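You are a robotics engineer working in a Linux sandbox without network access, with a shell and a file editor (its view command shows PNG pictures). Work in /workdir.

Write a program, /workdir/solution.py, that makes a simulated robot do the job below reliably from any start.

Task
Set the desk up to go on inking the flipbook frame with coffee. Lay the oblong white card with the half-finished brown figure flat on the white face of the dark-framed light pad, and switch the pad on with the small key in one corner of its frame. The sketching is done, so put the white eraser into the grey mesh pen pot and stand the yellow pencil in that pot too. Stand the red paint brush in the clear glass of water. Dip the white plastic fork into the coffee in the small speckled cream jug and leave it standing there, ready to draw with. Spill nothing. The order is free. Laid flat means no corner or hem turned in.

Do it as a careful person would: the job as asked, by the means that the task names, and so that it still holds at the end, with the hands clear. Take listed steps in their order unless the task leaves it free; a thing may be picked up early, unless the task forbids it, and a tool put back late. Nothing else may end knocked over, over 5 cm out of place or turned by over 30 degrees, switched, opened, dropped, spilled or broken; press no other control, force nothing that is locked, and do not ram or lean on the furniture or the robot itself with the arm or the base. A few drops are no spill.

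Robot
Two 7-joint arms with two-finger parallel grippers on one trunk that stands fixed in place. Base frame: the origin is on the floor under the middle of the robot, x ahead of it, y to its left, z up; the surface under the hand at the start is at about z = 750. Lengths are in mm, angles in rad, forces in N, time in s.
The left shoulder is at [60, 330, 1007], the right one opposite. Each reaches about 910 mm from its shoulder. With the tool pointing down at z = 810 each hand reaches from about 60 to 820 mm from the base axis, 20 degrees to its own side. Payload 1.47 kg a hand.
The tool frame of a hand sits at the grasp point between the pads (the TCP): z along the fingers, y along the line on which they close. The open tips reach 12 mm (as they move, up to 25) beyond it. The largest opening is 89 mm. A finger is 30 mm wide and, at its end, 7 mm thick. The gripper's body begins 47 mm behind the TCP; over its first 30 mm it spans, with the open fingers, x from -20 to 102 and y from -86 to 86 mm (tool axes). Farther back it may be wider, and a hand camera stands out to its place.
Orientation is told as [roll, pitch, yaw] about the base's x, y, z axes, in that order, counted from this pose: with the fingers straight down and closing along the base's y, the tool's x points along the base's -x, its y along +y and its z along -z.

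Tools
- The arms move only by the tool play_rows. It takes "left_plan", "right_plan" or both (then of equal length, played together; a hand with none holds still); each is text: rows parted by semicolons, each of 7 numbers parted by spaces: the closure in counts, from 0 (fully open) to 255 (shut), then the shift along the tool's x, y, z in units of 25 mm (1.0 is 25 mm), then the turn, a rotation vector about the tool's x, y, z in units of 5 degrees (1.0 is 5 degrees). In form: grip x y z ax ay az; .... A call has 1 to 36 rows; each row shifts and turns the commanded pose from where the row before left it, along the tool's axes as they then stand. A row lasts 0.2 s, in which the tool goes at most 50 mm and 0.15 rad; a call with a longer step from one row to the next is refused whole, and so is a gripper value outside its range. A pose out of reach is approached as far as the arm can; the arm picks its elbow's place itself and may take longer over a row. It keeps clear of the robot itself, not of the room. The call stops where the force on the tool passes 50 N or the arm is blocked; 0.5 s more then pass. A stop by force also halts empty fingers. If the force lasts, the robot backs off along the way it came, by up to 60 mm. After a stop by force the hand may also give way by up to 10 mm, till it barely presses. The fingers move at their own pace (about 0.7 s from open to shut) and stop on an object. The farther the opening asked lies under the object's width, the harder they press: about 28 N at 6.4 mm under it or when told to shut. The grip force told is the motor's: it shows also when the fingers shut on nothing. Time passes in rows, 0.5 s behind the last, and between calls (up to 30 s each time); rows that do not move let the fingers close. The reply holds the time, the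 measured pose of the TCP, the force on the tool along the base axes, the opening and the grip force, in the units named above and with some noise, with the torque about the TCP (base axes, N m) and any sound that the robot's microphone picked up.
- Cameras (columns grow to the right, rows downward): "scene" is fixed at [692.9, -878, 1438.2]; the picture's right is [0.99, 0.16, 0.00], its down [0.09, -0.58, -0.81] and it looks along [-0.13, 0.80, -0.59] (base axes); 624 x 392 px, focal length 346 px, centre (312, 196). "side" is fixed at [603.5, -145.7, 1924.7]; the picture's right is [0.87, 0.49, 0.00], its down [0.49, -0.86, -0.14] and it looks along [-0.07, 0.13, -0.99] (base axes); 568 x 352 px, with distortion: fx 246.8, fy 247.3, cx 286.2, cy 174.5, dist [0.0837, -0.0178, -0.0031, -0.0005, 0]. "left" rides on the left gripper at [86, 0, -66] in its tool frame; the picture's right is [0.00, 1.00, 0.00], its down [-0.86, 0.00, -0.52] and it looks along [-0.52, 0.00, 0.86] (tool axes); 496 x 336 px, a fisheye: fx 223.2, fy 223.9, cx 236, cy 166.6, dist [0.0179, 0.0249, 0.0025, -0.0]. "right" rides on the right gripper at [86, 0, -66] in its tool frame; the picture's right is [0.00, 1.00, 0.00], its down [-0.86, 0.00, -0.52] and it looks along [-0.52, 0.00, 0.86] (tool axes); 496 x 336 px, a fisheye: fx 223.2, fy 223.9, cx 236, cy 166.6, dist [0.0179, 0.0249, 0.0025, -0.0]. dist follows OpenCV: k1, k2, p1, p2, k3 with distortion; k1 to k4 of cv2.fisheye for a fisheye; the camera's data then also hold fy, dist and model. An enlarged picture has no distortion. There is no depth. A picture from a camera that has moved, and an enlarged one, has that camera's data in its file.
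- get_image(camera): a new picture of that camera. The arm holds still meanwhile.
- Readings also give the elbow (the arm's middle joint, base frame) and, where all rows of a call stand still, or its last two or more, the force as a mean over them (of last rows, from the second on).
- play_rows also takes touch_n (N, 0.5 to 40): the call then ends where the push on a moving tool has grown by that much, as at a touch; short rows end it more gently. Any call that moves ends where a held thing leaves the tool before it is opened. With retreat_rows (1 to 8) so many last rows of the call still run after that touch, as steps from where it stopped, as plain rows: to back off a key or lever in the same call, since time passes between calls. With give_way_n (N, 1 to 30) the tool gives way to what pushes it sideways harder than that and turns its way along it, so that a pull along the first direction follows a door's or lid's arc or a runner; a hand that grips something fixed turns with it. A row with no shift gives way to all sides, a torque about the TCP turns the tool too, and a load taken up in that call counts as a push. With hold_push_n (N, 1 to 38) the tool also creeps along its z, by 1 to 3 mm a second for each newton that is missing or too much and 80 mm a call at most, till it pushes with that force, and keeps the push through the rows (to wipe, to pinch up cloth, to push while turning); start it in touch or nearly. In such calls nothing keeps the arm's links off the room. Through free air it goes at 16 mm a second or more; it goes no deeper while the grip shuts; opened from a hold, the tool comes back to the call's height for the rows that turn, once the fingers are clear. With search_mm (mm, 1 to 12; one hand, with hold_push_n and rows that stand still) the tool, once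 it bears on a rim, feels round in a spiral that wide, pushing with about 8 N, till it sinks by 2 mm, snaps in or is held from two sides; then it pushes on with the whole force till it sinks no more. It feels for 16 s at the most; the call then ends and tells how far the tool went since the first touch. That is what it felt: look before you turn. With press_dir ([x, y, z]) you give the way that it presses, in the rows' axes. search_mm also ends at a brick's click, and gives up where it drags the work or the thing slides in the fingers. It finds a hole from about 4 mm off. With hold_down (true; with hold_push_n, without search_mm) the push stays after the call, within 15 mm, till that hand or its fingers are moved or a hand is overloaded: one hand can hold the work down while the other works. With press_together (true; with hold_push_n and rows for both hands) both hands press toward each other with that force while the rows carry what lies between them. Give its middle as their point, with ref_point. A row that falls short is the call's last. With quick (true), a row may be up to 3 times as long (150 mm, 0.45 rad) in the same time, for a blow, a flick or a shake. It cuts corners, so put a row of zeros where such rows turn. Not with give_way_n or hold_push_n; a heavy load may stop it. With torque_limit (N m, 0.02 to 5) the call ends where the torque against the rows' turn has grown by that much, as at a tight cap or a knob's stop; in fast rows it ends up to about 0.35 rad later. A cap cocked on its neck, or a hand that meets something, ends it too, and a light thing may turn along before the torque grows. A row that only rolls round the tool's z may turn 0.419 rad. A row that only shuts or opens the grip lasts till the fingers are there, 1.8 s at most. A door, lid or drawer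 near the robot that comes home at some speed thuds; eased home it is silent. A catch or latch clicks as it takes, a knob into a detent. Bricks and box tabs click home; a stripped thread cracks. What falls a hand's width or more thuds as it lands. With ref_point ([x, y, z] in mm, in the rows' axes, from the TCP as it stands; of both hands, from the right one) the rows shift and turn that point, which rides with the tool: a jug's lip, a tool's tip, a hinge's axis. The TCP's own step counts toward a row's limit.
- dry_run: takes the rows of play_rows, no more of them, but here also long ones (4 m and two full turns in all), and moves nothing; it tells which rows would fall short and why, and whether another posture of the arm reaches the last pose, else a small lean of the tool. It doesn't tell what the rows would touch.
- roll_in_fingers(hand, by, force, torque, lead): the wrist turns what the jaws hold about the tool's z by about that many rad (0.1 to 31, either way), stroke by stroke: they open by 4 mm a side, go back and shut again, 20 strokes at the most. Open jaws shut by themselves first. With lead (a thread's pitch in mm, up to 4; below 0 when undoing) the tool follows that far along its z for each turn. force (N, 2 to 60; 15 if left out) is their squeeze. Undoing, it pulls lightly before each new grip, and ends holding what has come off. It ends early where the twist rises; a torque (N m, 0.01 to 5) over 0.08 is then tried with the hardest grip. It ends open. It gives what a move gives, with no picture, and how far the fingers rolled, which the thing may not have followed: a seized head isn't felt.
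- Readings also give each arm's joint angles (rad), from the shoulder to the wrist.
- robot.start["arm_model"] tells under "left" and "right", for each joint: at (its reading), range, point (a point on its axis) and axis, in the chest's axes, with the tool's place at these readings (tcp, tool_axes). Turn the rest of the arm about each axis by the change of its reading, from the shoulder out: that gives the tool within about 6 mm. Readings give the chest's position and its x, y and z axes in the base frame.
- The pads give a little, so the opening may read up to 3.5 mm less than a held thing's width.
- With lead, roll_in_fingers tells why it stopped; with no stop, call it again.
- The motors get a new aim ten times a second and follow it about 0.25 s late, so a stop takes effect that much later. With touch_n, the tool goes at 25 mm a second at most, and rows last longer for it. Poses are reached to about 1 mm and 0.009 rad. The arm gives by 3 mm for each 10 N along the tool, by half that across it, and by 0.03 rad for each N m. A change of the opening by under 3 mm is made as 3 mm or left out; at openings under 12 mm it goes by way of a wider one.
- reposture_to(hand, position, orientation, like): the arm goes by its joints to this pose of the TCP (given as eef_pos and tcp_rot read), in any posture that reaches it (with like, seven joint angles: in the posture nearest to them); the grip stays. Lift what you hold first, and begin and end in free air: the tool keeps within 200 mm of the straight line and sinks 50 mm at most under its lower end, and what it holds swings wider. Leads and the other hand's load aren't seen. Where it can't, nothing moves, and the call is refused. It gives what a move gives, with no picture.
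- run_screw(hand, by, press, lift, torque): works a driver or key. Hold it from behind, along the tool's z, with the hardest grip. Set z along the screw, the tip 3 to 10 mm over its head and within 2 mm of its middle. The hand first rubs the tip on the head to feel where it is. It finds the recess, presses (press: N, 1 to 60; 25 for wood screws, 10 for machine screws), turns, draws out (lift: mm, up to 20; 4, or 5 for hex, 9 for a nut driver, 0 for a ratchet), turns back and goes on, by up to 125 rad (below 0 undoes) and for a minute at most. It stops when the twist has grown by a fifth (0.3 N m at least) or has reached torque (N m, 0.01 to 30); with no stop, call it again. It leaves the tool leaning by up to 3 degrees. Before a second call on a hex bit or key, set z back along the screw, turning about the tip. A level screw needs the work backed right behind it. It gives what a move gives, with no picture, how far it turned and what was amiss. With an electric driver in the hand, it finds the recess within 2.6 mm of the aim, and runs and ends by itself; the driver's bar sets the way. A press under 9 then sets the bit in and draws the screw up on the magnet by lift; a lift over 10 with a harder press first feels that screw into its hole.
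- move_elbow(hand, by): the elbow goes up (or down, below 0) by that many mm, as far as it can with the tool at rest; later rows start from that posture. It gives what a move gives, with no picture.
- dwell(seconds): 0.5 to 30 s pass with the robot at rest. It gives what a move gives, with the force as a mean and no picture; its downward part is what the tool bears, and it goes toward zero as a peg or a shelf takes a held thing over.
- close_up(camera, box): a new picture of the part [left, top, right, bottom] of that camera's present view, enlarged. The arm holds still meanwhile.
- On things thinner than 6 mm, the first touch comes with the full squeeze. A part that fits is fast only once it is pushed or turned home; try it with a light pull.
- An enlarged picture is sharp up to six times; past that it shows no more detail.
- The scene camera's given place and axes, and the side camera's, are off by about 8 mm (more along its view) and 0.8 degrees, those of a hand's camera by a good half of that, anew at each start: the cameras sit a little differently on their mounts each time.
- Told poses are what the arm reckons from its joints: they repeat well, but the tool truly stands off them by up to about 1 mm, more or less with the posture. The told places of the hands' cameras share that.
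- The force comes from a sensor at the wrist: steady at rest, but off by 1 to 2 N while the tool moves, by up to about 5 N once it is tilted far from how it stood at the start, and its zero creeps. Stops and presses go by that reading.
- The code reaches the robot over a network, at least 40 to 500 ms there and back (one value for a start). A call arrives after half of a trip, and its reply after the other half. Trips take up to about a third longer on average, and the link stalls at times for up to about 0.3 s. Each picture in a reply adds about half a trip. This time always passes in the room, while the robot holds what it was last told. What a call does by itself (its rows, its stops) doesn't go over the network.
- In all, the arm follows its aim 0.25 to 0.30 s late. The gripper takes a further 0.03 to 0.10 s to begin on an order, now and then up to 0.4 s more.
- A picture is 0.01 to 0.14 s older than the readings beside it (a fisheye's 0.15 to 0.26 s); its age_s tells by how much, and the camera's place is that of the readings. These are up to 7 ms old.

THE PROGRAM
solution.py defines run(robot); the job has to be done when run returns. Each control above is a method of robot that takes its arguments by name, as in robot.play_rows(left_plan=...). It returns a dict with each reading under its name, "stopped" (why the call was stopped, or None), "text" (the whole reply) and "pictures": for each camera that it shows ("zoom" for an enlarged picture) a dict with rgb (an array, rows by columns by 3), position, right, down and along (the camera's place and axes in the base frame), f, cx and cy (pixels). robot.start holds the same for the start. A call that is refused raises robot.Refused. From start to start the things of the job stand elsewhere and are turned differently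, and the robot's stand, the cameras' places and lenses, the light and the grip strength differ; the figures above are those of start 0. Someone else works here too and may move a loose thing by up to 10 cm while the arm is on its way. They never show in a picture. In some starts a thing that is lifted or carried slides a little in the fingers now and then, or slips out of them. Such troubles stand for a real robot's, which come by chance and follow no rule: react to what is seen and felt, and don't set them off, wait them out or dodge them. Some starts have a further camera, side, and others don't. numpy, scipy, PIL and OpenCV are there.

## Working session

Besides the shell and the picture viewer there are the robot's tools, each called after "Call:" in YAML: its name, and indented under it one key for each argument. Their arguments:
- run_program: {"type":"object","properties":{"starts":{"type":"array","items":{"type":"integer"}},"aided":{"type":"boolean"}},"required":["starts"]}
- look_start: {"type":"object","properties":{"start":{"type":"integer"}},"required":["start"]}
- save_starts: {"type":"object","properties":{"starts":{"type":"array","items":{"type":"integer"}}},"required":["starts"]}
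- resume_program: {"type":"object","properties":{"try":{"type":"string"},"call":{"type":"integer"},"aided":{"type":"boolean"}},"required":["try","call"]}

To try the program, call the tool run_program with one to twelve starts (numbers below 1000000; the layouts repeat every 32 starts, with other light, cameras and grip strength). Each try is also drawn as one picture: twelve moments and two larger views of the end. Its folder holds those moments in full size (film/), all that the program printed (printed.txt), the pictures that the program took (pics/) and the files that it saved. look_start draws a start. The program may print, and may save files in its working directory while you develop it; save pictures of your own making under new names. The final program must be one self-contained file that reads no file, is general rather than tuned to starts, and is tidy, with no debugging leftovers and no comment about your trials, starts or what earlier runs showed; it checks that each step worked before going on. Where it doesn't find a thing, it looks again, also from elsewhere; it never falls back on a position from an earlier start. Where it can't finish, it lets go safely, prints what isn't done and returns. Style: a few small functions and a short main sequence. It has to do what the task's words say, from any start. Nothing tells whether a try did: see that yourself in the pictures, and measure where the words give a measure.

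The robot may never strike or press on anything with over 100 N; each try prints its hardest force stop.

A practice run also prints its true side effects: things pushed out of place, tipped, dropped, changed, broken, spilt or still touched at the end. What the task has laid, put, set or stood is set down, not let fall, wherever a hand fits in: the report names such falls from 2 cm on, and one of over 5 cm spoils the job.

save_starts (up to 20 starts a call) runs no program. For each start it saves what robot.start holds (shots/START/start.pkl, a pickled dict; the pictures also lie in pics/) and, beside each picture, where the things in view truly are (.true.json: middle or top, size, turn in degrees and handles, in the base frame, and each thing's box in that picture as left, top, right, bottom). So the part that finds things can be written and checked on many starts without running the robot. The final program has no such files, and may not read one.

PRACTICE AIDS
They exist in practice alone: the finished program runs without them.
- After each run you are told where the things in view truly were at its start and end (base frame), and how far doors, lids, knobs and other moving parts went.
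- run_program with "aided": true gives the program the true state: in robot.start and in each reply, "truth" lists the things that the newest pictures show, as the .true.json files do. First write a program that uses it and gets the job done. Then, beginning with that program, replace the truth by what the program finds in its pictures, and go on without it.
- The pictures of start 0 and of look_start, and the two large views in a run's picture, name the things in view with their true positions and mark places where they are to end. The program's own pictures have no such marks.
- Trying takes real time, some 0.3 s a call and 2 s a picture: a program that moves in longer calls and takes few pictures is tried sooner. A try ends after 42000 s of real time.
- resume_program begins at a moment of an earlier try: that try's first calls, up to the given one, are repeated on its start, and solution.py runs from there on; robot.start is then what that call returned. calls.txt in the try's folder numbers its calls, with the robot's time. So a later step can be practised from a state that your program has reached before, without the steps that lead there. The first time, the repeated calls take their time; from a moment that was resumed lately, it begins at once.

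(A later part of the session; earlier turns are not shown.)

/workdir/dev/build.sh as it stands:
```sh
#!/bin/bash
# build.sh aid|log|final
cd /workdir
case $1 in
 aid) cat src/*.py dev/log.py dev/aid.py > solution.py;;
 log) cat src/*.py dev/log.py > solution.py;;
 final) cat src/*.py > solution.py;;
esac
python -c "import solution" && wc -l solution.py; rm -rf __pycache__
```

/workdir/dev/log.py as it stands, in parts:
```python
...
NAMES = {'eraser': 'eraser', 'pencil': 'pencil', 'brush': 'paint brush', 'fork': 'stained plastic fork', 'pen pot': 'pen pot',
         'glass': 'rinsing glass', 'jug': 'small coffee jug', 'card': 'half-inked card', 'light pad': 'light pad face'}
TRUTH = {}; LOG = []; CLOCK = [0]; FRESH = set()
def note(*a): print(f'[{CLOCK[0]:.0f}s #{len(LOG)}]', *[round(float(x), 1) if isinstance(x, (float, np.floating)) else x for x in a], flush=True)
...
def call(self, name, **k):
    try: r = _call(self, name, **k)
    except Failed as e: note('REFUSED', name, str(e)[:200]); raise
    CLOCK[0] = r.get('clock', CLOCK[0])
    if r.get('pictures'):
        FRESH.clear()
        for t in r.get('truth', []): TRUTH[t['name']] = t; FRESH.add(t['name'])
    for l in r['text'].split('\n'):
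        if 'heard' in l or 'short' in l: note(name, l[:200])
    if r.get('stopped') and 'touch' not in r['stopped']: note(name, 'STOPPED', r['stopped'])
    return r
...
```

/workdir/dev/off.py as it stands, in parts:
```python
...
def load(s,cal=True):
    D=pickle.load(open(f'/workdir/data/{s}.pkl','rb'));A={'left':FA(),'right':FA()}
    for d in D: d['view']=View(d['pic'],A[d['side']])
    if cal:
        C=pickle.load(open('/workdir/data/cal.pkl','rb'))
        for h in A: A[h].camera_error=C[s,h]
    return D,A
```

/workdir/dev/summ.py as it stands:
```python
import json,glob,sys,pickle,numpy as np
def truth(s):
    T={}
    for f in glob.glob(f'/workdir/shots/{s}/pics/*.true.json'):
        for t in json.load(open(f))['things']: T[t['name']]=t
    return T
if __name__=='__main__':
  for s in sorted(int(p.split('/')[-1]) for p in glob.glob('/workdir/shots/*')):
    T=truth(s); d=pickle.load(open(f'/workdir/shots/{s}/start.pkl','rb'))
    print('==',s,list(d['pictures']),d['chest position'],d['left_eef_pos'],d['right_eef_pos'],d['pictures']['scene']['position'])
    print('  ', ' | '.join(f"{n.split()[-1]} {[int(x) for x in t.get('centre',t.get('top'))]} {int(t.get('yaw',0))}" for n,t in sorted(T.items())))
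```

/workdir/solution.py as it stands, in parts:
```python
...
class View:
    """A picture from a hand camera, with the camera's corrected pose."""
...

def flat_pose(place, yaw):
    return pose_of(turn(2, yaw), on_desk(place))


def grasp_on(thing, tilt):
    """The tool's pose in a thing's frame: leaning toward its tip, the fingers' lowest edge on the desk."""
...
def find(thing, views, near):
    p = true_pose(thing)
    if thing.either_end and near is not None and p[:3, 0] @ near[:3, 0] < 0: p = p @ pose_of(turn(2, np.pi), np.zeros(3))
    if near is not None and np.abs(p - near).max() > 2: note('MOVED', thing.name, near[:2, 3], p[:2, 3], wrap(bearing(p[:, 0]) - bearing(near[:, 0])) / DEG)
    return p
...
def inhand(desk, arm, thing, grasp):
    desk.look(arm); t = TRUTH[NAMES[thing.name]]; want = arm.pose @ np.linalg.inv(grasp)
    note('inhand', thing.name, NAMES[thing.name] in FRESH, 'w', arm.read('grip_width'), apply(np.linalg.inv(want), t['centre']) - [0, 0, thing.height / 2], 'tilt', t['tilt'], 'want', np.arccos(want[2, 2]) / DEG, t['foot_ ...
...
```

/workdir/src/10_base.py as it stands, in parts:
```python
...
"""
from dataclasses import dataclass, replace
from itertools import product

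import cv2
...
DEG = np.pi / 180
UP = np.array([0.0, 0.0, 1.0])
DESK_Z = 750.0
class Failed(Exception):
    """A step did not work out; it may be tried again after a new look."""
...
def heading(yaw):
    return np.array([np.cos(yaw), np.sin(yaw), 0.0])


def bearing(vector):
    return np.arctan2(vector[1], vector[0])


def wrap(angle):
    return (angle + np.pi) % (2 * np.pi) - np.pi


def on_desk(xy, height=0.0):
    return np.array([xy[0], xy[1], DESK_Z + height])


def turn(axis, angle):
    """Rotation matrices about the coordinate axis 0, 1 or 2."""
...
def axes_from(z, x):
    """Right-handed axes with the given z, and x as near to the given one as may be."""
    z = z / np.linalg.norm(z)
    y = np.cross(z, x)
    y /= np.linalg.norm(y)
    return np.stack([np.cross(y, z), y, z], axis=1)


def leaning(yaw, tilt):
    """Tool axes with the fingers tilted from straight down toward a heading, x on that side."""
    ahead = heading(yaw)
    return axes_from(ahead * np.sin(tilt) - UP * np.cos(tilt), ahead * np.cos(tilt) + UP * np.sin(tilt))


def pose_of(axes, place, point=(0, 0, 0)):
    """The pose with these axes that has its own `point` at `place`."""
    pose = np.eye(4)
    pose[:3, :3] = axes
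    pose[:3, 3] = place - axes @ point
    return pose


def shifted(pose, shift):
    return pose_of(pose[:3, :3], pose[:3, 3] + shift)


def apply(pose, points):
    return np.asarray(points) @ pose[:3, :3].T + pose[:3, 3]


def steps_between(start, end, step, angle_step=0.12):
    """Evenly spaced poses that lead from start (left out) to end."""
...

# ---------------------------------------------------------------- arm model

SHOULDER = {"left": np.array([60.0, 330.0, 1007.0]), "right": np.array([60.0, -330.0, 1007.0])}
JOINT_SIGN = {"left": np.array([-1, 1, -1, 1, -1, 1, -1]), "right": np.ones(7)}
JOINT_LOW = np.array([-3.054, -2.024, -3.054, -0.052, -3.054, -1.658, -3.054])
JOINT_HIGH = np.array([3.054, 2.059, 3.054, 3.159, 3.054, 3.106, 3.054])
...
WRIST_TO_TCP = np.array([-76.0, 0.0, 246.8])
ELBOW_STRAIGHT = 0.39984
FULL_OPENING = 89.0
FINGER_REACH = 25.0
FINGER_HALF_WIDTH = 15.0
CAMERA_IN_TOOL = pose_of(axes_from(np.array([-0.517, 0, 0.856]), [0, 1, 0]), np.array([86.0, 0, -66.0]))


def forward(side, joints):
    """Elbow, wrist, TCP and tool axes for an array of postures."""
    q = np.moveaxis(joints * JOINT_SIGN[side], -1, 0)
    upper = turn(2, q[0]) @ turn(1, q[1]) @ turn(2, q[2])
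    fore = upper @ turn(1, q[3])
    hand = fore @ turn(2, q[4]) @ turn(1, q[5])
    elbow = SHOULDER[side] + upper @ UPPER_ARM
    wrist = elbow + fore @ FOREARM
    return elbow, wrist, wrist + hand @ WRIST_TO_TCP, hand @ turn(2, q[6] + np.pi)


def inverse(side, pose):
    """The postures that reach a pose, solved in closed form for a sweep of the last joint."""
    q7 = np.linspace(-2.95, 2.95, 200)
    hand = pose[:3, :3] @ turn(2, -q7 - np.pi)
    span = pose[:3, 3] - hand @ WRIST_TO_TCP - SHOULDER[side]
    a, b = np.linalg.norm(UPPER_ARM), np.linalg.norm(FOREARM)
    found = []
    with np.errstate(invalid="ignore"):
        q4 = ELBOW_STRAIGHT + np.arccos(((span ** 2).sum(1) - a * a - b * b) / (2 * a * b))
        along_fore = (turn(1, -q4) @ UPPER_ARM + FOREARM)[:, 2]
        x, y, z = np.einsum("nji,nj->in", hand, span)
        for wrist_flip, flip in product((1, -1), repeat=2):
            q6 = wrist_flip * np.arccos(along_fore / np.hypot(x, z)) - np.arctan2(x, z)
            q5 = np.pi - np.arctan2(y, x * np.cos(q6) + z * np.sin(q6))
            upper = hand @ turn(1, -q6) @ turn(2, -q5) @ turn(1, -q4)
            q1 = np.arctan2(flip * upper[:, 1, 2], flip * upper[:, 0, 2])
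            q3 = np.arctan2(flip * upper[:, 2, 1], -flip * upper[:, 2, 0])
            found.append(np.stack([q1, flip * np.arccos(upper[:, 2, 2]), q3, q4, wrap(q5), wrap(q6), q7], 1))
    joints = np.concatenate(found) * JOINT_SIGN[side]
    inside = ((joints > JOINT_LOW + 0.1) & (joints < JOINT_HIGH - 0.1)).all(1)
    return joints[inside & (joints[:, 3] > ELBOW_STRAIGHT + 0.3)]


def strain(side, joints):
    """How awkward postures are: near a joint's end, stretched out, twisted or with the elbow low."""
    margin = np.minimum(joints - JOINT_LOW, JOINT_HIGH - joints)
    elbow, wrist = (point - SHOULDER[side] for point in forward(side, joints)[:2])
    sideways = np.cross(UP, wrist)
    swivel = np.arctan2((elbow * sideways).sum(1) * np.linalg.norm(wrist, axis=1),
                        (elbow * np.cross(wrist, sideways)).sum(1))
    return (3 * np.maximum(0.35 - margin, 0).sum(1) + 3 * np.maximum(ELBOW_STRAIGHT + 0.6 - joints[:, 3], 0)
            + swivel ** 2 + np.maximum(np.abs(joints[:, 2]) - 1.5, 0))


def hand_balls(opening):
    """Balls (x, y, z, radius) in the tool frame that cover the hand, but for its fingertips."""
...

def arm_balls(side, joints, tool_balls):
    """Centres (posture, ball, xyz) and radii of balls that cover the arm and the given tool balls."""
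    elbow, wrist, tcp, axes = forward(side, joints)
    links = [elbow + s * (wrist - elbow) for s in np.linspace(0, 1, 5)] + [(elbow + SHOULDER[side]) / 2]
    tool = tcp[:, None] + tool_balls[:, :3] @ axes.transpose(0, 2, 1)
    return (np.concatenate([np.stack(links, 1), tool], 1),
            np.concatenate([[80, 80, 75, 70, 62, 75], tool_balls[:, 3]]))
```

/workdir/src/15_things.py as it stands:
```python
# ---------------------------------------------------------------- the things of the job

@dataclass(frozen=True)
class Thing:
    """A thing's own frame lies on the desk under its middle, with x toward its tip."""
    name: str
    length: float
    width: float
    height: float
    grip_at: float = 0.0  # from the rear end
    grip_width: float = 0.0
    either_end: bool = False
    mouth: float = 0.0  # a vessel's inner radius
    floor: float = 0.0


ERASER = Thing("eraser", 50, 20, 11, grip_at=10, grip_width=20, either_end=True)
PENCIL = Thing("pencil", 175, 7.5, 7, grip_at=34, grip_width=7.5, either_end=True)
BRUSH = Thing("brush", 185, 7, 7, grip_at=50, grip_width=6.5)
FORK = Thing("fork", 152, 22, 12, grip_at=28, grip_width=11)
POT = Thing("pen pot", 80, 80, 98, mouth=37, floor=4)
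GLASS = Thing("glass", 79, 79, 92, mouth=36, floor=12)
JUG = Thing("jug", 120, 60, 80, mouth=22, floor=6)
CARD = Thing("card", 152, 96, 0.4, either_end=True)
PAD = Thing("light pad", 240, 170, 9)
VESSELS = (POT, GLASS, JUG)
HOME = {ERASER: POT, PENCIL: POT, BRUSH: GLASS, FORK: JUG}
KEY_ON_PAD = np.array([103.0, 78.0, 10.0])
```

```bash
cd /workdir; python - <<'E'
import re
p='src/10_base.py';s=open(p).read()
s=s.replace("from dataclasses import dataclass, replace\n","from dataclasses import dataclass\nfrom functools import lru_cache\n")
s=s.replace('''    """Elbow, wrist, TCP and tool axes for an array of postures."""''','''    """Elbow, start of the forearm's tube, wrist, TCP and tool axes for an array of postures."""''')
s=s.replace("return elbow, wrist, wrist + hand @ WRIST_TO_TCP, hand @ turn(2, q[6] + np.pi)","return elbow, wrist - 290 * fore[..., 2], wrist, wrist + hand @ WRIST_TO_TCP, hand @ turn(2, q[6] + np.pi)")
s=s.replace("elbow, wrist = (point - SHOULDER[side] for point in forward(side, joints)[:2])","elbow, _, wrist = (point - SHOULDER[side] for point in forward(side, joints)[:3])")
s=s.replace('''stretched out, twisted or with the elbow low."""''','''stretched out, twisted, or low at elbow or wrist."""''')
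s=s.replace("+ swivel ** 2 + np.maximum(np.abs(joints[:, 2]) - 1.5, 0))","+ swivel ** 2 + np.maximum(np.abs(joints[:, 2]) - 1.5, 0) + np.maximum(-50 - wrist[:, 2], 0) / 50)")
s=s.replace('''    found = []
    with np.errstate''','''    if np.linalg.norm(span, axis=1).min() > a + b:
        return np.zeros((0, 7))
    found = []
    with np.errstate''')
i=s.index("def arm_balls")
s=s[:i]+'''def arm_balls(side, joints, tool_balls):
    """Centres (posture, ball, xyz) and radii of balls that cover the arm and the given tool balls."""
    elbow, tube, wrist, tcp, axes = forward(side, joints)
    links = [(elbow + SHOULDER[side]) / 2, elbow] + [tube + s * (wrist - tube) for s in np.linspace(0, 1, 5)]
    tool = tcp[:, None] + tool_balls[:, :3] @ axes.transpose(0, 2, 1)
    return (np.concatenate([np.stack(links, 1), tool], 1),
            np.concatenate([[75, 80, 62, 62, 70, 82, 88], tool_balls[:, 3]]))


def clearance(side, joints, tool_balls, posts, other=None):
    """The least gap, for each posture, to the desk, the lamps, upright posts and the other arm."""
    centres, radii = arm_balls(side, joints, tool_balls)
    x, y, z = np.moveaxis(centres, -1, 0)
    gap = np.minimum(z - DESK_Z + 12, np.interp(x + radii, *HEADROOM) - z + 20)
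    for post_x, post_y, radius, top in ROBOT_POSTS + posts:
        beside, above = np.hypot(x - post_x, y - post_y) - radius, z - top
        gap = np.minimum(gap, np.hypot(np.maximum(beside, 0), np.maximum(above, 0))
                         + np.minimum(np.maximum(beside, above), 0))
    gap[:, 0] = np.inf  # the upper arm joins its own post
    if other:
        others, sizes = arm_balls(other.side, other.joints[None], hand_balls(FULL_OPENING))
        apart = cdist(centres.reshape(-1, 3), others[0]) - sizes
        gap = np.minimum(gap, apart.min(1).reshape(gap.shape))
    return (gap - radii).min(1)


@lru_cache(maxsize=2000)
def free_postures(side, pose_numbers, opening, posts):
    """The postures that reach a pose and touch nothing, and what each costs."""
    joints = inverse(side, np.reshape(pose_numbers, (4, 4)))
    cost = strain(side, joints)
    joints, cost = joints[cost < 4], cost[cost < 4]
    room = clearance(side, joints, hand_balls(opening), posts)
    return joints[room > 5], (cost + np.maximum(22 - room, 0) / 10)[room > 5]


'''
s=s.replace("CAMERA_IN_TOOL = pose_of(axes_from(np.array([-0.517, 0, 0.856]), [0, 1, 0]), np.array([86.0, 0, -66.0]))\n","""CAMERA_IN_TOOL = pose_of(axes_from(np.array([-0.517, 0, 0.856]), [0, 1, 0]), np.array([86.0, 0, -66.0]))
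ROBOT_POSTS = ((60, 330, 70, 1070), (60, -330, 70, 1070), (-100, 0, 45, 2000))  # x, y, radius, top
HEADROOM = ([470, 490, 700, 730], [1520, 1330, 1330, 1220])  # x, and the height under the lamps there
""")
s=s.replace('''def shifted(pose, shift):''','''def flat_pose(place, yaw):
    return pose_of(turn(2, yaw), on_desk(place))


def shifted(pose, shift):''')
s=s.replace('''

# ---------------------------------------------------------------- arm model''','''

def filled_in(way, step, angle_step=0.12):
    return list(way[:1]) + [pose for a, b in zip(way, way[1:]) for pose in steps_between(a, b, step, angle_step)]


# ---------------------------------------------------------------- arm model''')
open(p,'w').write(s)
E
cat > src/40_arm.py <<'E'
# ---------------------------------------------------------------- moving an arm

@dataclass(eq=False)
class Option:
    """One way for the tool to do something, as poses with straight moves between them."""
    penalty: float
    way: list
    detail: object = None


class Arm:
    """One arm with its gripper and camera. `desk` knows what stands in its way."""

    def __init__(self, desk, side):
        self.desk, self.side = desk, side
        self.opening = FULL_OPENING
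        self.load = []
        self.camera_error = np.eye(4)
        self.aim = self.pose

    def read(self, name):
        return np.array(self.desk.readings[f"{self.side}_{name}"], float)

    @property
    def pose(self):
        axes = Rotation.from_euler("xyz", self.read("tcp_rot")).as_matrix() @ turn(1, np.pi)
        return pose_of(axes, self.read("eef_pos"))

    @property
    def joints(self):
        return self.read("joint angles")

    @property
    def other(self):
        return next(arm for arm in self.desk.arms if arm is not self)

    def posture_for(self, way, opening):
        """(cost, joints): the best posture at the start of a way from which the tool can follow it, or None."""
        posts = self.desk.posts()

        def postures(pose):
            return free_postures(self.side, tuple(pose.flat), opening, posts)

        if not all(len(postures(pose)[0]) for pose in way):
            return None
        first, cost = postures(way[0])
        joints = first
        for pose in filled_in(way, 70, 0.3)[1:]:
            ahead, cost_ahead = postures(pose)
            jump = cdist(joints, ahead)
            smooth = jump.min(1, initial=np.inf) < 0.65
            if not smooth.any():
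                return None
            nearest = jump.argmin(1)[smooth]
            first, joints, cost = first[smooth], ahead[nearest], np.maximum(cost[smooth], cost_ahead[nearest])
            cost = cost + 0.5 * jump.min(1)[smooth] ** 2
        best = np.argmin(cost + 0.05 * np.abs(first - self.joints).sum(1))
        return cost[best], first[best]

    def route_to(self, goal):
        """Postures to pass, with straight moves of the joints between them, to get to `goal`."""
        start, rng = self.joints, np.random.default_rng(0)
        around = np.vstack([hand_balls(self.opening), (0, 0, 15, 20), *self.load]), self.desk.posts(), self.other
        ends = clearance(self.side, np.array([start, goal]), *around)
        share = np.linspace(0, 1, 16)[:, None, None]
        for spread, count in ((0, 1), (0.25, 60), (0.5, 120), (0.8, 200), (1.2, 300)):
            noise = rng.normal(0, spread, (1, count, 7)) + rng.normal(0, spread / 2, (2, count, 7))
            vias = start + np.array([0.25, 0.75])[:, None, None] * (goal - start) + noise
            stops = [start + 0 * vias[0], *np.clip(vias, JOINT_LOW + 0.15, JOINT_HIGH - 0.15), goal + 0 * vias[0]]
            path = np.concatenate([a + share * (b - a) for a, b in zip(stops, stops[1:])])
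            room = clearance(self.side, path.reshape(-1, 7), *around).reshape(-1, count)
            wanted = [end - 3 + 60 * np.abs(path - q)[..., :6].max(2) for end, q in zip(ends, (start, goal))]
            good = (room > np.minimum(np.minimum(*wanted), 35)).all(0) & (path[..., 3].min(0) > ELBOW_STRAIGHT + 0.1)
            if good.any():
                length = np.linalg.norm(np.diff(path, axis=0), axis=2).sum(0)
                best = np.where(good, length, np.inf).argmin()
                return [stop[best] for stop in stops[1:]] if spread else [goal]
        raise Failed(f"the {self.side} arm has no free way")

    def reposture(self, goal, splits=2):
        """Move by the joints; a stretch that the robot refuses is halved."""
        *_, tcp, axes = forward(self.side, goal)
        angles = Rotation.from_matrix(axes @ turn(1, np.pi)).as_euler("xyz")
        try:
            reply = self.desk.call("reposture_to", hand=self.side, position=tcp.tolist(),
                                   orientation=angles.tolist(), like=goal.tolist())
        except Failed:
            if not splits:
                raise
            self.reposture((self.joints + goal) / 2, splits - 1)
            self.reposture(goal, splits - 1)
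            return
        self.aim = self.pose
        if reply["stopped"]:
            raise Failed(reply["stopped"])

    def travel(self, goal):
        """Go to a posture through free air, with the other arm out of the way."""
        self.other.park()
        for stop in self.route_to(goal):
            self.reposture(stop)

    def park(self):
        """Fold the arm up beside the robot, off the desk."""
        goal = np.array([-0.6, -0.6, 0, 2.2, 0, 1.3, self.joints[6]])
        if np.abs(goal - self.joints).max() > 0.3:
            for stop in self.route_to(goal):
                self.reposture(stop)

    def rows(self, way, step, angle_step=0.12):
        grip = round(255 * (1 - self.opening / FULL_OPENING))
        way, rows = filled_in([self.aim, *way], step, angle_step), []
        for before, after in zip(way, way[1:]):
            change = np.linalg.inv(before) @ after
            spin = Rotation.from_matrix(change[:3, :3]).as_rotvec() / (5 * DEG)
            rows.append(" ".join([str(grip)] + [f"{v:.4f}" for v in (*change[:3, 3] / 25, *spin)]))
        return rows

    def can_follow(self, way):
        plan = {f"{self.side}_plan": ";".join(self.rows(way, 100, 0.5)[:36])}
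        return "every row is in reach" in self.desk.call("dry_run", **plan)["text"]

    def move(self, *way, step=25.0, opening=None, **options):
        """Move straight through the poses, `step` mm a row. Tells whether a touch ended the move."""
        self.opening = self.opening if opening is None else opening
        way = way or [self.aim]
        rows = self.rows(way, step)
        for first in range(0, len(rows), 36):
            plan = {f"{self.side}_plan": ";".join(rows[first:first + 36])}
            stopped = self.desk.call("play_rows", **plan, **options)["stopped"]
            if stopped:
                self.aim = self.pose
                if "as much as was asked" not in stopped:
                    raise Failed(stopped)
                return True
        self.aim = way[-1]
        if np.linalg.norm(self.pose[:3, 3] - self.aim[:3, 3]) > 10:
            self.aim = self.pose
            raise Failed(f"the {self.side} hand fell short of its aim")
        return False

    def settle(self, depth):
        """Edge down by at most `depth` until the tool bears lightly on something."""
        self.desk.call("dwell", seconds=0.5)
        free = self.read("wrist_force")[2]
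        for pose in steps_between(self.aim, shifted(self.aim, -depth * UP), 0.8):
            self.move(pose)
            if self.read("wrist_force")[2] > free + 1.2:
                return


E
cat > src/50_desk.py <<'E'
# ---------------------------------------------------------------- the desk as the robot knows it

SURVEY = [(400, 60, -60), (600, 40, -30), (600, 380, 10), (400, 430, 80)]  # x, y and heading of the left camera


class Desk:
    """The robot, and where it last saw each thing."""

    def __init__(self, robot):
        self.robot, self.readings = robot, dict(robot.start)
        self.arms = [Arm(self, "left"), Arm(self, "right")]
        self.places, self.stowed, self.edge = {}, set(), None

    def call(self, name, **arguments):
        try:
            reply = getattr(self.robot, name)(**arguments)
        except self.robot.Refused as refusal:
            raise Failed(str(refusal)) from refusal
        self.readings.update(reply)
        return reply

    def posts(self):
        """Upright cylinders (x, y, radius, top) that the arms keep out of."""
        posts = set()
        for thing, vessel in HOME.items():
            if vessel in self.places:
                x, y = self.places[vessel][:2, 3]
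                posts.add((x, y, vessel.length / 2 + 2, DESK_Z + vessel.height))
                if thing in self.stowed:
                    posts.add((x, y, 0.45 * thing.length, DESK_Z + 0.95 * thing.length))
        if PAD in self.places:
            x, y = self.places[PAD][:2, 3]
            posts |= {(x + 225, y + 280, 110, 1500), (x + 230, y - 980, 135, 1160)}  # copy stand and fan
        return tuple(posts)

    def plan(self, options, opening, arms=None):
        """(arm, first posture, option) for the cheapest option that an arm can follow, or None."""
        least, best = np.inf, None
        for option, arm in product(sorted(options, key=lambda option: option.penalty), arms or self.arms):
            if least < option.penalty + 0.5:
                break
            found = arm.posture_for(option.way, opening)
            if found and found[0] + option.penalty < least:
                least, best = found[0] + option.penalty, (arm, found[1], option)
        return best

    def approach(self, options, opening, arms=None):
        """Bring an arm to the start of the best option that the robot confirms; gives arm and option."""
        for _ in range(4):
            found = self.plan(options, opening, arms)
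            if not found:
                break
            arm, joints, option = found
            arm.travel(joints)
            if len(option.way) == 1 or arm.can_follow(option.way):
                return arm, option
            options.remove(option)
        raise Failed("no arm can get there")

    def look(self, arm, box=None):
        """A picture from a hand's camera once it is at rest, enlarged if a box is given."""
        self.call("dwell", seconds=0.5)
        if box:
            return View(self.call("close_up", camera=arm.side, box=box)["pictures"]["zoom"], arm)
        return View(self.call("get_image", camera=arm.side)["pictures"][arm.side], arm)

    def look_at(self, target, distance=260):
        """A close view down at a point, past the fingers."""
        sight = np.linalg.inv(pose_of(turn(1, -17 * DEG), CAMERA_IN_TOOL[:3, 3]))
        outward = bearing(target - SHOULDER["left" if target[1] > 0 else "right"])
        options = [Option(3 * slant, [pose_of(leaning(outward, slant) @ turn(2, roll), target, (0, 0, distance)) @ sight])
                   for slant, roll in product(np.arange(4) * 15 * DEG, np.arange(8) * 45 * DEG)]
        return self.look(self.approach(options, FULL_OPENING)[0], [124, 0, 348, 224])

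    def survey(self):
        pass

    def locate(self, thing):
        view = self.look_at(on_desk(self.places[thing][:, 3], thing.height), 330 if thing is PAD else 250)
        found = find(thing, [view], self.places[thing])
        self.places[thing] = found
        return found

    def room_for(self, thing, places, others):
        """The least gap between a thing at any of these places and the other things."""
        points = np.vstack([apply(place, thing.outline) for place in places])
        gaps = [other.distance_to(apply(np.linalg.inv(self.places[other]), points)).min() for other in others
                if other is not thing and other in self.places and other not in self.stowed]
        return min(gaps, default=np.inf)


E
python - <<'E'
p='/workdir/src/15_things.py';s=open(p).read()
s=s.replace('''    floor: float = 0.0

''','''    floor: float = 0.0

    @property
    def outline(self):
        share = np.array([(x, y, 0) for x, y in product(np.linspace(-0.5, 0.5, 9), repeat=2)])
        return share[np.abs(share).max(1) == 0.5] * [self.length, self.width, 0]

    def distance_to(self, points):
        """How far points, given in the thing's frame, lie outside its footprint."""
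        if self.mouth:
            return np.hypot(points[:, 0], points[:, 1]) - self.length / 2
        return (np.abs(points[:, :2]) - [self.length / 2, self.width / 2]).max(1)

''',1)
open(p,'w').write(s)
E
cat > src/60_tools.py <<'E'
# ---------------------------------------------------------------- putting the tools away

HOVER = 55.0
FINGER_ROOM = 22.0


def spun(place, angle, about=0.0):
    """A thing's pose turned on the desk, about a point on its own x axis."""
    return place @ pose_of(turn(2, angle), np.array([about, 0, 0]), (about, 0, 0))


def grasp_on(thing, tilt, yaw=0.0):
    """The tool's pose in a thing's frame: leaning along it, with the fingers' lowest edge on the desk."""
    return pose_of(leaning(yaw, tilt), np.array([thing.grip_at, 0, 0]), (-FINGER_HALF_WIDTH, 0, FINGER_REACH))


def on_tip(thing, tip, yaw, lean):
    """A thing's pose when it stands on its tip and leans away from a heading."""
    return pose_of(turn(2, yaw) @ turn(1, np.pi / 2 - lean), tip, (thing.length / 2, 0, thing.height / 2))


def way_in(thing, grasp, centre, yaw, aside=0.0):
    """Tool poses over a thing's vessel, down in it, with the thing leant on the rim, and drawn back."""
    vessel = HOME[thing]
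    if thing is ERASER:
        return [pose_of(leaning(yaw, 0), on_desk(centre, vessel.height + rise)) for rise in (90, 30)]
    depth, off_centre = vessel.height - vessel.floor, 0.55 * vessel.mouth
    foot = on_desk(centre, vessel.floor) + off_centre * heading(yaw + aside)
    slant = np.arctan2(off_centre * np.cos(aside), depth)
    to_rim = off_centre * np.cos(aside) + np.sqrt((vessel.mouth - 5) ** 2 - (off_centre * np.sin(aside)) ** 2)
    leant = on_tip(thing, foot, yaw, np.arctan2(to_rim, depth)) @ grasp
    return [on_tip(thing, on_desk(centre, vessel.height + 25) - 25 * np.tan(slant) * heading(yaw), yaw, slant) @ grasp,
            on_tip(thing, foot, yaw, slant) @ grasp, leant, shifted(leant, -55 * leant[:3, 2])]


def stow_options(desk, thing, place):
    """Ways to grasp a thing by its rear end, turn it tip down at once, and take it into its vessel."""
    options = []
    tilts = np.array([60, 50] if thing is ERASER else [55, 42]) * DEG
    for flip, tilt, yaw in product(range(1 + thing.either_end), tilts, np.arange(12) * 30 * DEG):
        lying, grasp = spun(place, flip * np.pi), grasp_on(thing, tilt)
        tool, inward = lying @ grasp, way_in(thing, grasp, desk.places[HOME[thing]][:, 3], yaw)
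        twist = abs(wrap(yaw - bearing(lying[:, 0])))
        for share in (0.2, 0.6):
            raised = shifted(inward[0], (1 - share) * (tool - inward[0])[:3, 3] * [1, 1, 0])
            way = [shifted(tool, HOVER * UP), tool, shifted(tool, 12 * UP), raised, *inward]
            options.append(Option(share + 0.5 * twist - 2 * tilt, way, (lying, grasp, yaw)))
    return options


def shift_options(desk, thing, target):
    """Ways to carry a thing low over the desk to another place. Fingers set askew turn it as they shut."""
    options = []
    for skew in np.array([0, -35, 35]) * DEG:
        lying = spun(desk.places[thing], skew, thing.grip_at)
        way = [shifted(lying, HOVER * UP), lying, shifted(lying, 20 * UP), shifted(target, 20 * UP), target]
        if (desk.room_for(thing, filled_in(way[2:4], 30, 0.2)[1:], VESSELS) > 8
                and not (skew and desk.room_for(thing, [lying], THINGS) < 5)):
            for tilt, yaw in product(np.array([0, 25, 50]) * DEG, (0, np.pi)):
                grasp = grasp_on(thing, tilt, yaw)
                options.append(Option(3 * abs(skew) + tilt, [pose @ grasp for pose in way], grasp))
    return options


def check_held(arm, thing):
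    if not 0.4 * thing.grip_width < arm.read("grip_width") < thing.grip_width + 4:
        raise Failed(f"the {thing.name} is not in the fingers")


def pick_up(desk, arm, thing, place, tool):
    """Look once more from just above, feel for the desk and shut the fingers on the thing."""
    seen = find(thing, [desk.look(arm)], place)
    if seen is None or np.abs(apply(seen, thing.outline) - apply(place, thing.outline)).max() > 15:
        raise Failed(f"the {thing.name} is no longer where it lay")
    tool = seen @ np.linalg.inv(place) @ tool
    arm.move(shifted(tool, 25 * UP), opening=thing.grip_width + FINGER_ROOM, step=8)
    if arm.move(shifted(tool, 2.5 * UP), step=4, touch_n=4):
        raise Failed(f"the fingers met something beside the {thing.name}")
    arm.settle(6)
    note('touch', arm.pose[2, 3] - tool[2, 3], arm.read('wrist_force'))
    arm.move(opening=0)
    note('shut', arm.read('grip_width'), arm.read('gripper_force'), arm.read('wrist_force'))
    check_held(arm, thing)


def lay_within_reach(desk, thing):
    """Lay a thing on a free part of the desk, turned so that it can be taken to its vessel from there."""
    place, shoulder = desk.places[thing], SHOULDER["left" if desk.places[HOME[thing]][1, 3] > 0 else "right"]
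    spots = [on_desk(spot) for spot in product(desk.edge + np.arange(130, 400, 65), np.arange(-520, 400, 65))]
    targets = [flat_pose(spot, bearing(spot - shoulder) + twist) for spot in spots for twist in (0, -0.8, 0.8)]
    targets.sort(key=lambda target: np.linalg.norm(apply(target, thing.outline) - apply(place, thing.outline)))
    opening = thing.grip_width + FINGER_ROOM
    for target in targets:
        options = shift_options(desk, thing, target) if desk.room_for(thing, [target], THINGS) > 35 else []
        if desk.plan(options, opening) and desk.plan(stow_options(desk, thing, target), opening):
            break
    else:
        raise Failed(f"the {thing.name} lies out of reach")
    arm, option = desk.approach(options, opening)
    note('SHIFT', thing.name, arm.side, option.penalty, target[:2, 3], bearing(target[:, 0]) / DEG)
    pick_up(desk, arm, thing, place, option.way[1])
    desk.places[thing] = target
    arm.move(*option.way[2:4], step=15)
    inhand(desk, arm, thing, option.detail)
    arm.move(shifted(option.way[4], UP), step=3, touch_n=3)
    arm.move(opening=opening)
    arm.move(shifted(arm.aim, HOVER * UP), step=15)
    arm.move(opening=FULL_OPENING)


def drop_eraser(arm, over):
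    """Reach into the pot as far as the hand fits, so that the eraser all but stands on its floor."""
    if not arm.move(shifted(over, -105 * UP), step=4, touch_n=3):
        arm.move(shifted(over, -116 * UP), step=1.5, touch_n=2)
    note('eraser depth', over[2, 3] - arm.pose[2, 3], arm.read('wrist_force'))
    if over[2, 3] - arm.pose[2, 3] < 95:
        raise Failed("the eraser did not go down into the pot")
    arm.move(opening=ERASER.grip_width + 3)
    arm.move(over, step=10)


def stand_in(arm, thing, grasp, centre, yaw):
    """Feel a stick's tip down to the vessel's floor, lean the stick on the rim and let go."""
    for aside in np.array([0, 70, -70, 180]) * DEG:
        over, down, leant, back = way_in(thing, grasp, centre, yaw, aside)
        arm.move(over, step=15)
        if not arm.move(shifted(down, 12 * UP), step=4, touch_n=2.5):
            arm.move(shifted(down, -4 * UP), step=1.5, touch_n=2)
        rise = arm.pose[2, 3] - down[2, 3]
        note('rise', rise, arm.read('wrist_force'))
        if rise < 20:
            arm.move(shifted(leant, (rise + 1) * UP), step=4, touch_n=2.5)
            inhand(arm.desk, arm, thing, grasp)
            arm.move(opening=thing.grip_width + FINGER_ROOM)
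            arm.move(shifted(arm.aim, (back - leant)[:3, 3]), step=10)
            return
    raise Failed(f"the {thing.name} did not go down into the {HOME[thing].name}")


def stow(desk, thing):
    """Put a tool into its vessel."""
    vessel, opening = HOME[thing], thing.grip_width + FINGER_ROOM
    desk.locate(vessel)
    if not desk.plan(stow_options(desk, thing, desk.locate(thing)), opening):
        lay_within_reach(desk, thing)
        desk.locate(thing)
    arm, option = desk.approach(stow_options(desk, thing, desk.places[thing]), opening)
    lying, grasp, yaw = option.detail
    note('PLAN', thing.name, arm.side, np.arccos(-grasp[2, 2]) / DEG, wrap(yaw - bearing(lying[:, 0])) / DEG, arm.joints)
    pick_up(desk, arm, thing, lying, option.way[1])
    arm.move(*option.way[2:4])
    inhand(desk, arm, thing, grasp)
    arm.move(option.way[4])
    check_held(arm, thing)
    inhand(desk, arm, thing, grasp)
    desk.places[vessel] = find(vessel, [], desk.places[vessel])
    if thing is ERASER:
        over = way_in(thing, grasp, desk.places[vessel][:, 3], yaw)[0]
        arm.move(over)
        drop_eraser(arm, over)
    else:
        stand_in(arm, thing, grasp, desk.places[vessel][:, 3], yaw)
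    desk.stowed.add(thing)
    arm.move(shifted(arm.aim, 30 * UP), opening=FULL_OPENING)
    desk.look_at(on_desk(desk.places[vessel][:, 3], vessel.height), 280)
    t = TRUTH[NAMES[thing.name]]; note('END', thing.name, t['centre'], t['tilt'], t['foot_top_z'])


E
cat > src/90_main.py <<'E'
def run(robot):
    desk = Desk(robot)
    desk.survey()
    for thing in (ERASER, PENCIL, FORK, BRUSH):
        for attempt in range(4):
            try:
                stow(desk, thing)
                break
            except Failed as failure:
                note('FAILED', thing.name, failure)
                for arm in desk.arms:
                    if arm.opening < 80:
                        note('at', arm.pose[:3, 3], arm.pose[:3, 2], arm.joints)
                        arm.move(opening=30); arm.move(shifted(arm.aim, 50 * UP)); arm.move(opening=89)
                if 'out of reach' in str(failure): break
    for arm in desk.arms:
        arm.park()
E
sed -i "s/'touch' not in r\['stopped'\]/'as much as was asked' not in r['stopped']/" dev/log.py
dev/build.sh aid
cat > dev/t_plan.py <<'E'
exec(open('/workdir/solution.py').read())
import sys; sys.path.insert(0,'/workdir/dev')
from summ import truth
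class R: pass
class Done(Exception): pass
def ap(self,options,opening,arms=None):
    a,j,o=self.plan(options,opening); t=o.way[-1]@np.linalg.inv(o.detail); raise Done(f'shift {a.side} pen {o.penalty:.1f} to {t[:2,3]} {bearing(t[:,0])/DEG:.0f}')
Desk.approach=ap
for s in range(20):
    r=R(); r.start=pickle.load(open(f'/workdir/shots/{s}/start.pkl','rb')); TRUTH.clear(); TRUTH.update(truth(s))
    d=Desk(r); d.survey(); o=[]; t0=time.time()
    for th in (ERASER,PENCIL,FORK,BRUSH):
        p=d.plan(stow_options(d,th,d.places[th]),th.grip_width+22)
        if p: m=f'{p[0].side} {np.arccos(-p[2].detail[1][2,2])/DEG:.0f} tw {wrap(p[2].detail[2]-bearing(p[2].detail[0][:,0]))/DEG:.0f} c {p[0].posture_for(p[2].way,th.grip_width+22)[0]:.1f}'
        else:
            try: lay_within_reach(d,th)
            except (Done,Failed) as e: m=str(e)
        o.append(f'{th.name}: '+m); d.stowed.add(th)
    print(s,' | '.join(o),round(time.time()-t0,1),flush=True)
E
timeout 560 python dev/t_plan.py
```

```text
857 solution.pyTraceback (most recent call last):
  File "/workdir/dev/t_plan.py", line 16, in <module>
    try: lay_within_reach(d,th)
         ~~~~~~~~~~~~~~~~^^^^^^
  File "<string>", line 704, in lay_within_reach
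NameError: name 'THINGS' is not defined
```

```bash
cd /workdir; python - <<'E'
p='/workdir/src/15_things.py';s=open(p).read()
s=s.replace("grip_at: float = 0.0  # from the rear end","grip_at: float = 0.0  # along x")
s=s.replace("grip_at=10,","grip_at=-14,").replace("grip_at=34,","grip_at=-54,").replace("grip_at=50,","grip_at=-44,").replace("grip_at=28,","grip_at=-48,")
if 'THINGS' not in s: s=s.replace("HOME = {","THINGS = (PAD, CARD, *VESSELS, ERASER, PENCIL, FORK, BRUSH)\nHOME = {")
s=s.replace("{ERASER: POT, PENCIL: POT, BRUSH: GLASS, FORK: JUG}","{ERASER: POT, PENCIL: POT, FORK: JUG, BRUSH: GLASS}")
open(p,'w').write(s)
E
cat src/15_things.py | tail -16; dev/build.sh aid; timeout 560 python dev/t_plan.py
```

```text
ERASER = Thing("eraser", 50, 20, 11, grip_at=-14, grip_width=20, either_end=True)
PENCIL = Thing("pencil", 175, 7.5, 7, grip_at=-54, grip_width=7.5, either_end=True)
BRUSH = Thing("brush", 185, 7, 7, grip_at=-44, grip_width=6.5)
FORK = Thing("fork", 152, 22, 12, grip_at=-48, grip_width=11)
POT = Thing("pen pot", 80, 80, 98, mouth=37, floor=4)
GLASS = Thing("glass", 79, 79, 92, mouth=36, floor=12)
JUG = Thing("jug", 120, 60, 80, mouth=22, floor=6)
CARD = Thing("card", 152, 96, 0.4, either_end=True)
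PAD = Thing("light pad", 240, 170, 9)
VESSELS = (POT, GLASS, JUG)
THINGS = (PAD, CARD, *VESSELS, ERASER, PENCIL, FORK, BRUSH)
HOME = {ERASER: POT, PENCIL: POT, FORK: JUG, BRUSH: GLASS}
KEY_ON_PAD = np.array([103.0, 78.0, 10.0])


858 solution.py
0 eraser: left 60 tw 75 c 1.6 | pencil: left 42 tw -42 c 1.3 | fork: right 42 tw 24 c 2.3 | brush: shift right pen 0.0 to [ 720. -455.] -57 2.4
1 eraser: left 60 tw 18 c 0.6 | pencil: left 42 tw -80 c 1.7 | fork: right 42 tw -157 c 2.0 | brush: shift right pen 0.0 to [ 720. -520.] 30 2.5
2 eraser: left 60 tw 39 c 2.1 | pencil: left 55 tw 89 c 0.9 | fork: shift right pen 2.7 to [ 525. -195.] 62 | brush: right 55 tw 44 c 0.7 1.5
3 eraser: left 60 tw 21 c 0.8 | pencil: left 42 tw -16 c 1.0 | fork: the fork lies out of reach | brush: shift right pen 0.0 to [ 720. -455.] -57 8.4
4 eraser: left 50 tw 0 c 0.9 | pencil: left 55 tw 7 c 1.1 | fork: the fork lies out of reach | brush: right 55 tw -118 c 0.9 10.0
5 eraser: left 50 tw 20 c 0.7 | pencil: left 42 tw 104 c 1.0 | fork: right 55 tw 17 c 1.5 | brush: shift right pen 0.4 to [ 720. -390.] 41 2.1
6 eraser: left 60 tw 1 c 0.7 | pencil: left 42 tw 137 c 1.2 | fork: the fork lies out of reach | brush: shift right pen 0.4 to [ 720. -390.] 41 10.9
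7 eraser: left 50 tw 2 c 0.6 | pencil: left 55 tw 9 c 1.1 | fork: shift right pen 0.0 to [ 525. -390.] -7 | brush: right 42 tw 76 c 0.9 1.9
8 eraser: left 60 tw -18 c 0.9 | pencil: left 55 tw 85 c 0.9 | fork: right 42 tw 126 c 1.5 | brush: shift right pen 0.4 to [ 720. -390.] 41 1.6
9 eraser: left 60 tw 75 c 1.1 | pencil: left 42 tw 9 c 0.9 | fork: right 42 tw 123 c 1.0 | brush: the brush lies out of reach 2.0
10 eraser: left 50 tw 19 c 0.8 | pencil: right 42 tw 31 c 0.8 | fork: the fork lies out of reach | brush: shift right pen 0.0 to [ 655. -325.] -45 12.1
11 eraser: the eraser lies out of reach | pencil: left 42 tw 110 c 1.0 | fork: the fork lies out of reach | brush: the brush lies out of reach 26.8
12 eraser: right 50 tw 9 c 0.6 | pencil: left 42 tw 88 c 0.9 | fork: right 55 tw -95 c 1.8 | brush: shift right pen 0.0 to [ 620. -455.] -13 3.2
13 eraser: right 60 tw -23 c 0.6 | pencil: right 42 tw 19 c 0.9 | fork: shift left pen 2.3 to [540. 390.] 56 | brush: shift right pen 0.0 to [ 670. -455.] -12 2.9
14 eraser: left 60 tw 3 c 0.6 | pencil: left 55 tw 27 c 0.7 | fork: right 55 tw -41 c 0.7 | brush: right 42 tw 66 c 0.8 0.7
15 eraser: left 60 tw -6 c 0.7 | pencil: left 55 tw 76 c 0.8 | fork: right 55 tw 41 c 1.1 | brush: shift right pen 2.3 to [ 670. -195.] -33 1.6
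16 eraser: left 50 tw 29 c 0.7 | pencil: left 42 tw -24 c 1.0 | fork: right 42 tw 144 c 2.3 | brush: right 42 tw -72 c 1.1 1.8
17 eraser: left 60 tw 0 c 0.9 | pencil: left 55 tw 55 c 0.9 | fork: right 42 tw 4 c 3.3 | brush: right 55 tw -21 c 0.9 0.7
18 eraser: right 60 tw -6 c 0.6 | pencil: right 42 tw 55 c 0.9 | fork: shift right pen 0.0 to [ 525. -195.] 62 | brush: shift right pen 0.4 to [ 720. -390.] 41 1.9
19 eraser: left 60 tw 6 c 0.9 | pencil: left 42 tw -87 c 1.6 | fork: right 42 tw -24 c 1.5 | brush: right 42 tw -10 c 1.0 1.6
```

```bash
cd /workdir; python - <<'E'
p='/workdir/src/10_base.py';s=open(p).read()
s=s.replace("HEADROOM = ([470, 490, 700, 730], [1520, 1330, 1330, 1220])  # x, and the height under the lamps there","HEADROOM = ([300, 320, 530, 560], [1520, 1330, 1330, 1220])  # the height under the lamps, by depth into the desk")
s=s.replace("def clearance(side, joints, tool_balls, posts, other=None):","def clearance(side, joints, tool_balls, edge, posts, other=None):")
s=s.replace("np.interp(x + radii, *HEADROOM)","np.interp(x + radii - edge, *HEADROOM)")
s=s.replace("def free_postures(side, pose_numbers, opening, posts):","def free_postures(side, pose_numbers, opening, edge, posts):")
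s=s.replace("room = clearance(side, joints, hand_balls(opening), posts)","room = clearance(side, joints, hand_balls(opening), edge, posts)")
s=s.replace("ROBOT_POSTS = (","ROBOT_FRONT = 170.0\nROBOT_POSTS = (")
open(p,'w').write(s)
p='/workdir/src/40_arm.py';s=open(p).read()
s=s.replace("opening, posts)","opening, self.desk.edge, posts)")
s=s.replace("        around = np.vstack([hand_balls(self.opening), (0, 0, 15, 20), *self.load]), self.desk.posts(), self.other\n","        balls = np.vstack([hand_balls(self.opening), (0, 0, 15, 20), *self.load])\n        around = balls, self.desk.edge, self.desk.posts(), self.other\n")
open(p,'w').write(s)
p='/workdir/src/50_desk.py';s=open(p).read()
s=s.replace("{}, set(), None","{}, set(), ROBOT_FRONT")
open(p,'w').write(s)
p='/workdir/src/60_tools.py';s=open(p).read()
s=s.replace("else [55, 42])","else [55, 42, 28, 14])").replace("0.5 * twist - 2 * tilt","0.5 * twist + 6 * (1 - tilt) ** 2")
open(p,'w').write(s)
E
dev/build.sh aid; timeout 560 python dev/t_plan.py
```

```text
860 solution.py
0 eraser: left 50 tw 75 c 1.2 | pencil: left 42 tw -42 c 1.3 | fork: right 28 tw -6 c 0.9 | brush: shift right pen 0.0 to [ 720. -455.] -57 2.4
1 eraser: left 60 tw 18 c 0.6 | pencil: right 28 tw -20 c 0.9 | fork: right 42 tw -157 c 2.0 | brush: shift right pen 0.0 to [ 720. -520.] 30 3.2
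2 eraser: left 60 tw 39 c 2.1 | pencil: left 55 tw -1 c 0.9 | fork: shift right pen 2.7 to [ 525. -195.] 62 | brush: right 55 tw 14 c 0.8 1.2
3 eraser: left 50 tw -9 c 0.7 | pencil: left 42 tw -16 c 0.8 | fork: right 28 tw -74 c 1.8 | brush: shift right pen 0.0 to [ 720. -455.] -57 1.2
4 eraser: left 50 tw 0 c 0.9 | pencil: left 55 tw 37 c 0.9 | fork: right 28 tw -91 c 2.6 | brush: right 55 tw -118 c 0.9 2.0
5 eraser: left 50 tw 20 c 0.7 | pencil: left 55 tw 134 c 1.0 | fork: right 55 tw 17 c 1.5 | brush: shift right pen 0.4 to [ 720. -390.] 41 2.1
6 eraser: left 60 tw 1 c 0.7 | pencil: left 55 tw 107 c 1.5 | fork: right 14 tw 83 c 1.8 | brush: shift right pen 0.4 to [ 720. -390.] 41 1.9
7 eraser: left 50 tw 2 c 0.6 | pencil: left 55 tw 9 c 1.1 | fork: right 28 tw 156 c 0.9 | brush: right 55 tw 76 c 1.0 1.5
8 eraser: left 50 tw -18 c 0.7 | pencil: left 55 tw 85 c 0.9 | fork: right 42 tw 126 c 1.5 | brush: shift right pen 0.4 to [ 720. -390.] 41 2.0
9 eraser: left 50 tw -15 c 0.8 | pencil: left 55 tw -21 c 1.2 | fork: right 42 tw 123 c 1.0 | brush: the brush lies out of reach 2.1
10 eraser: left 50 tw 19 c 0.8 | pencil: right 42 tw 31 c 0.8 | fork: left 14 tw 119 c 1.6 | brush: right 14 tw 54 c 0.6 2.1
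11 eraser: left 50 tw -49 c 0.6 | pencil: left 55 tw 110 c 0.8 | fork: right 28 tw 86 c 1.1 | brush: right 55 tw 97 c 0.7 0.8
12 eraser: right 50 tw 9 c 0.6 | pencil: left 55 tw 88 c 1.2 | fork: right 55 tw -65 c 2.0 | brush: shift right pen 0.0 to [ 620. -455.] -58 3.2
13 eraser: right 60 tw -23 c 0.6 | pencil: right 42 tw 19 c 0.8 | fork: shift left pen 2.7 to [540. 390.] 10 | brush: right 14 tw -29 c 2.1 1.9
14 eraser: left 60 tw 3 c 0.6 | pencil: left 55 tw 27 c 0.7 | fork: right 55 tw -11 c 0.9 | brush: right 42 tw 66 c 0.8 0.9
15 eraser: left 60 tw -6 c 0.7 | pencil: left 55 tw 46 c 0.7 | fork: right 55 tw 41 c 1.1 | brush: shift right pen 2.3 to [ 670. -195.] -33 1.5
16 eraser: left 50 tw 29 c 0.7 | pencil: left 55 tw 6 c 1.2 | fork: right 28 tw -126 c 0.8 | brush: right 55 tw -72 c 1.0 1.7
17 eraser: left 50 tw 0 c 0.8 | pencil: left 55 tw 25 c 0.9 | fork: right 28 tw -26 c 1.6 | brush: right 55 tw 9 c 0.6 1.0
18 eraser: right 60 tw -6 c 0.6 | pencil: left 42 tw -35 c 0.8 | fork: right 14 tw 109 c 2.5 | brush: shift right pen 0.4 to [ 720. -390.] 41 2.3
19 eraser: left 60 tw 6 c 0.9 | pencil: left 28 tw -57 c 1.1 | fork: right 55 tw -24 c 1.1 | brush: right 42 tw -10 c 1.0 2.6
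```

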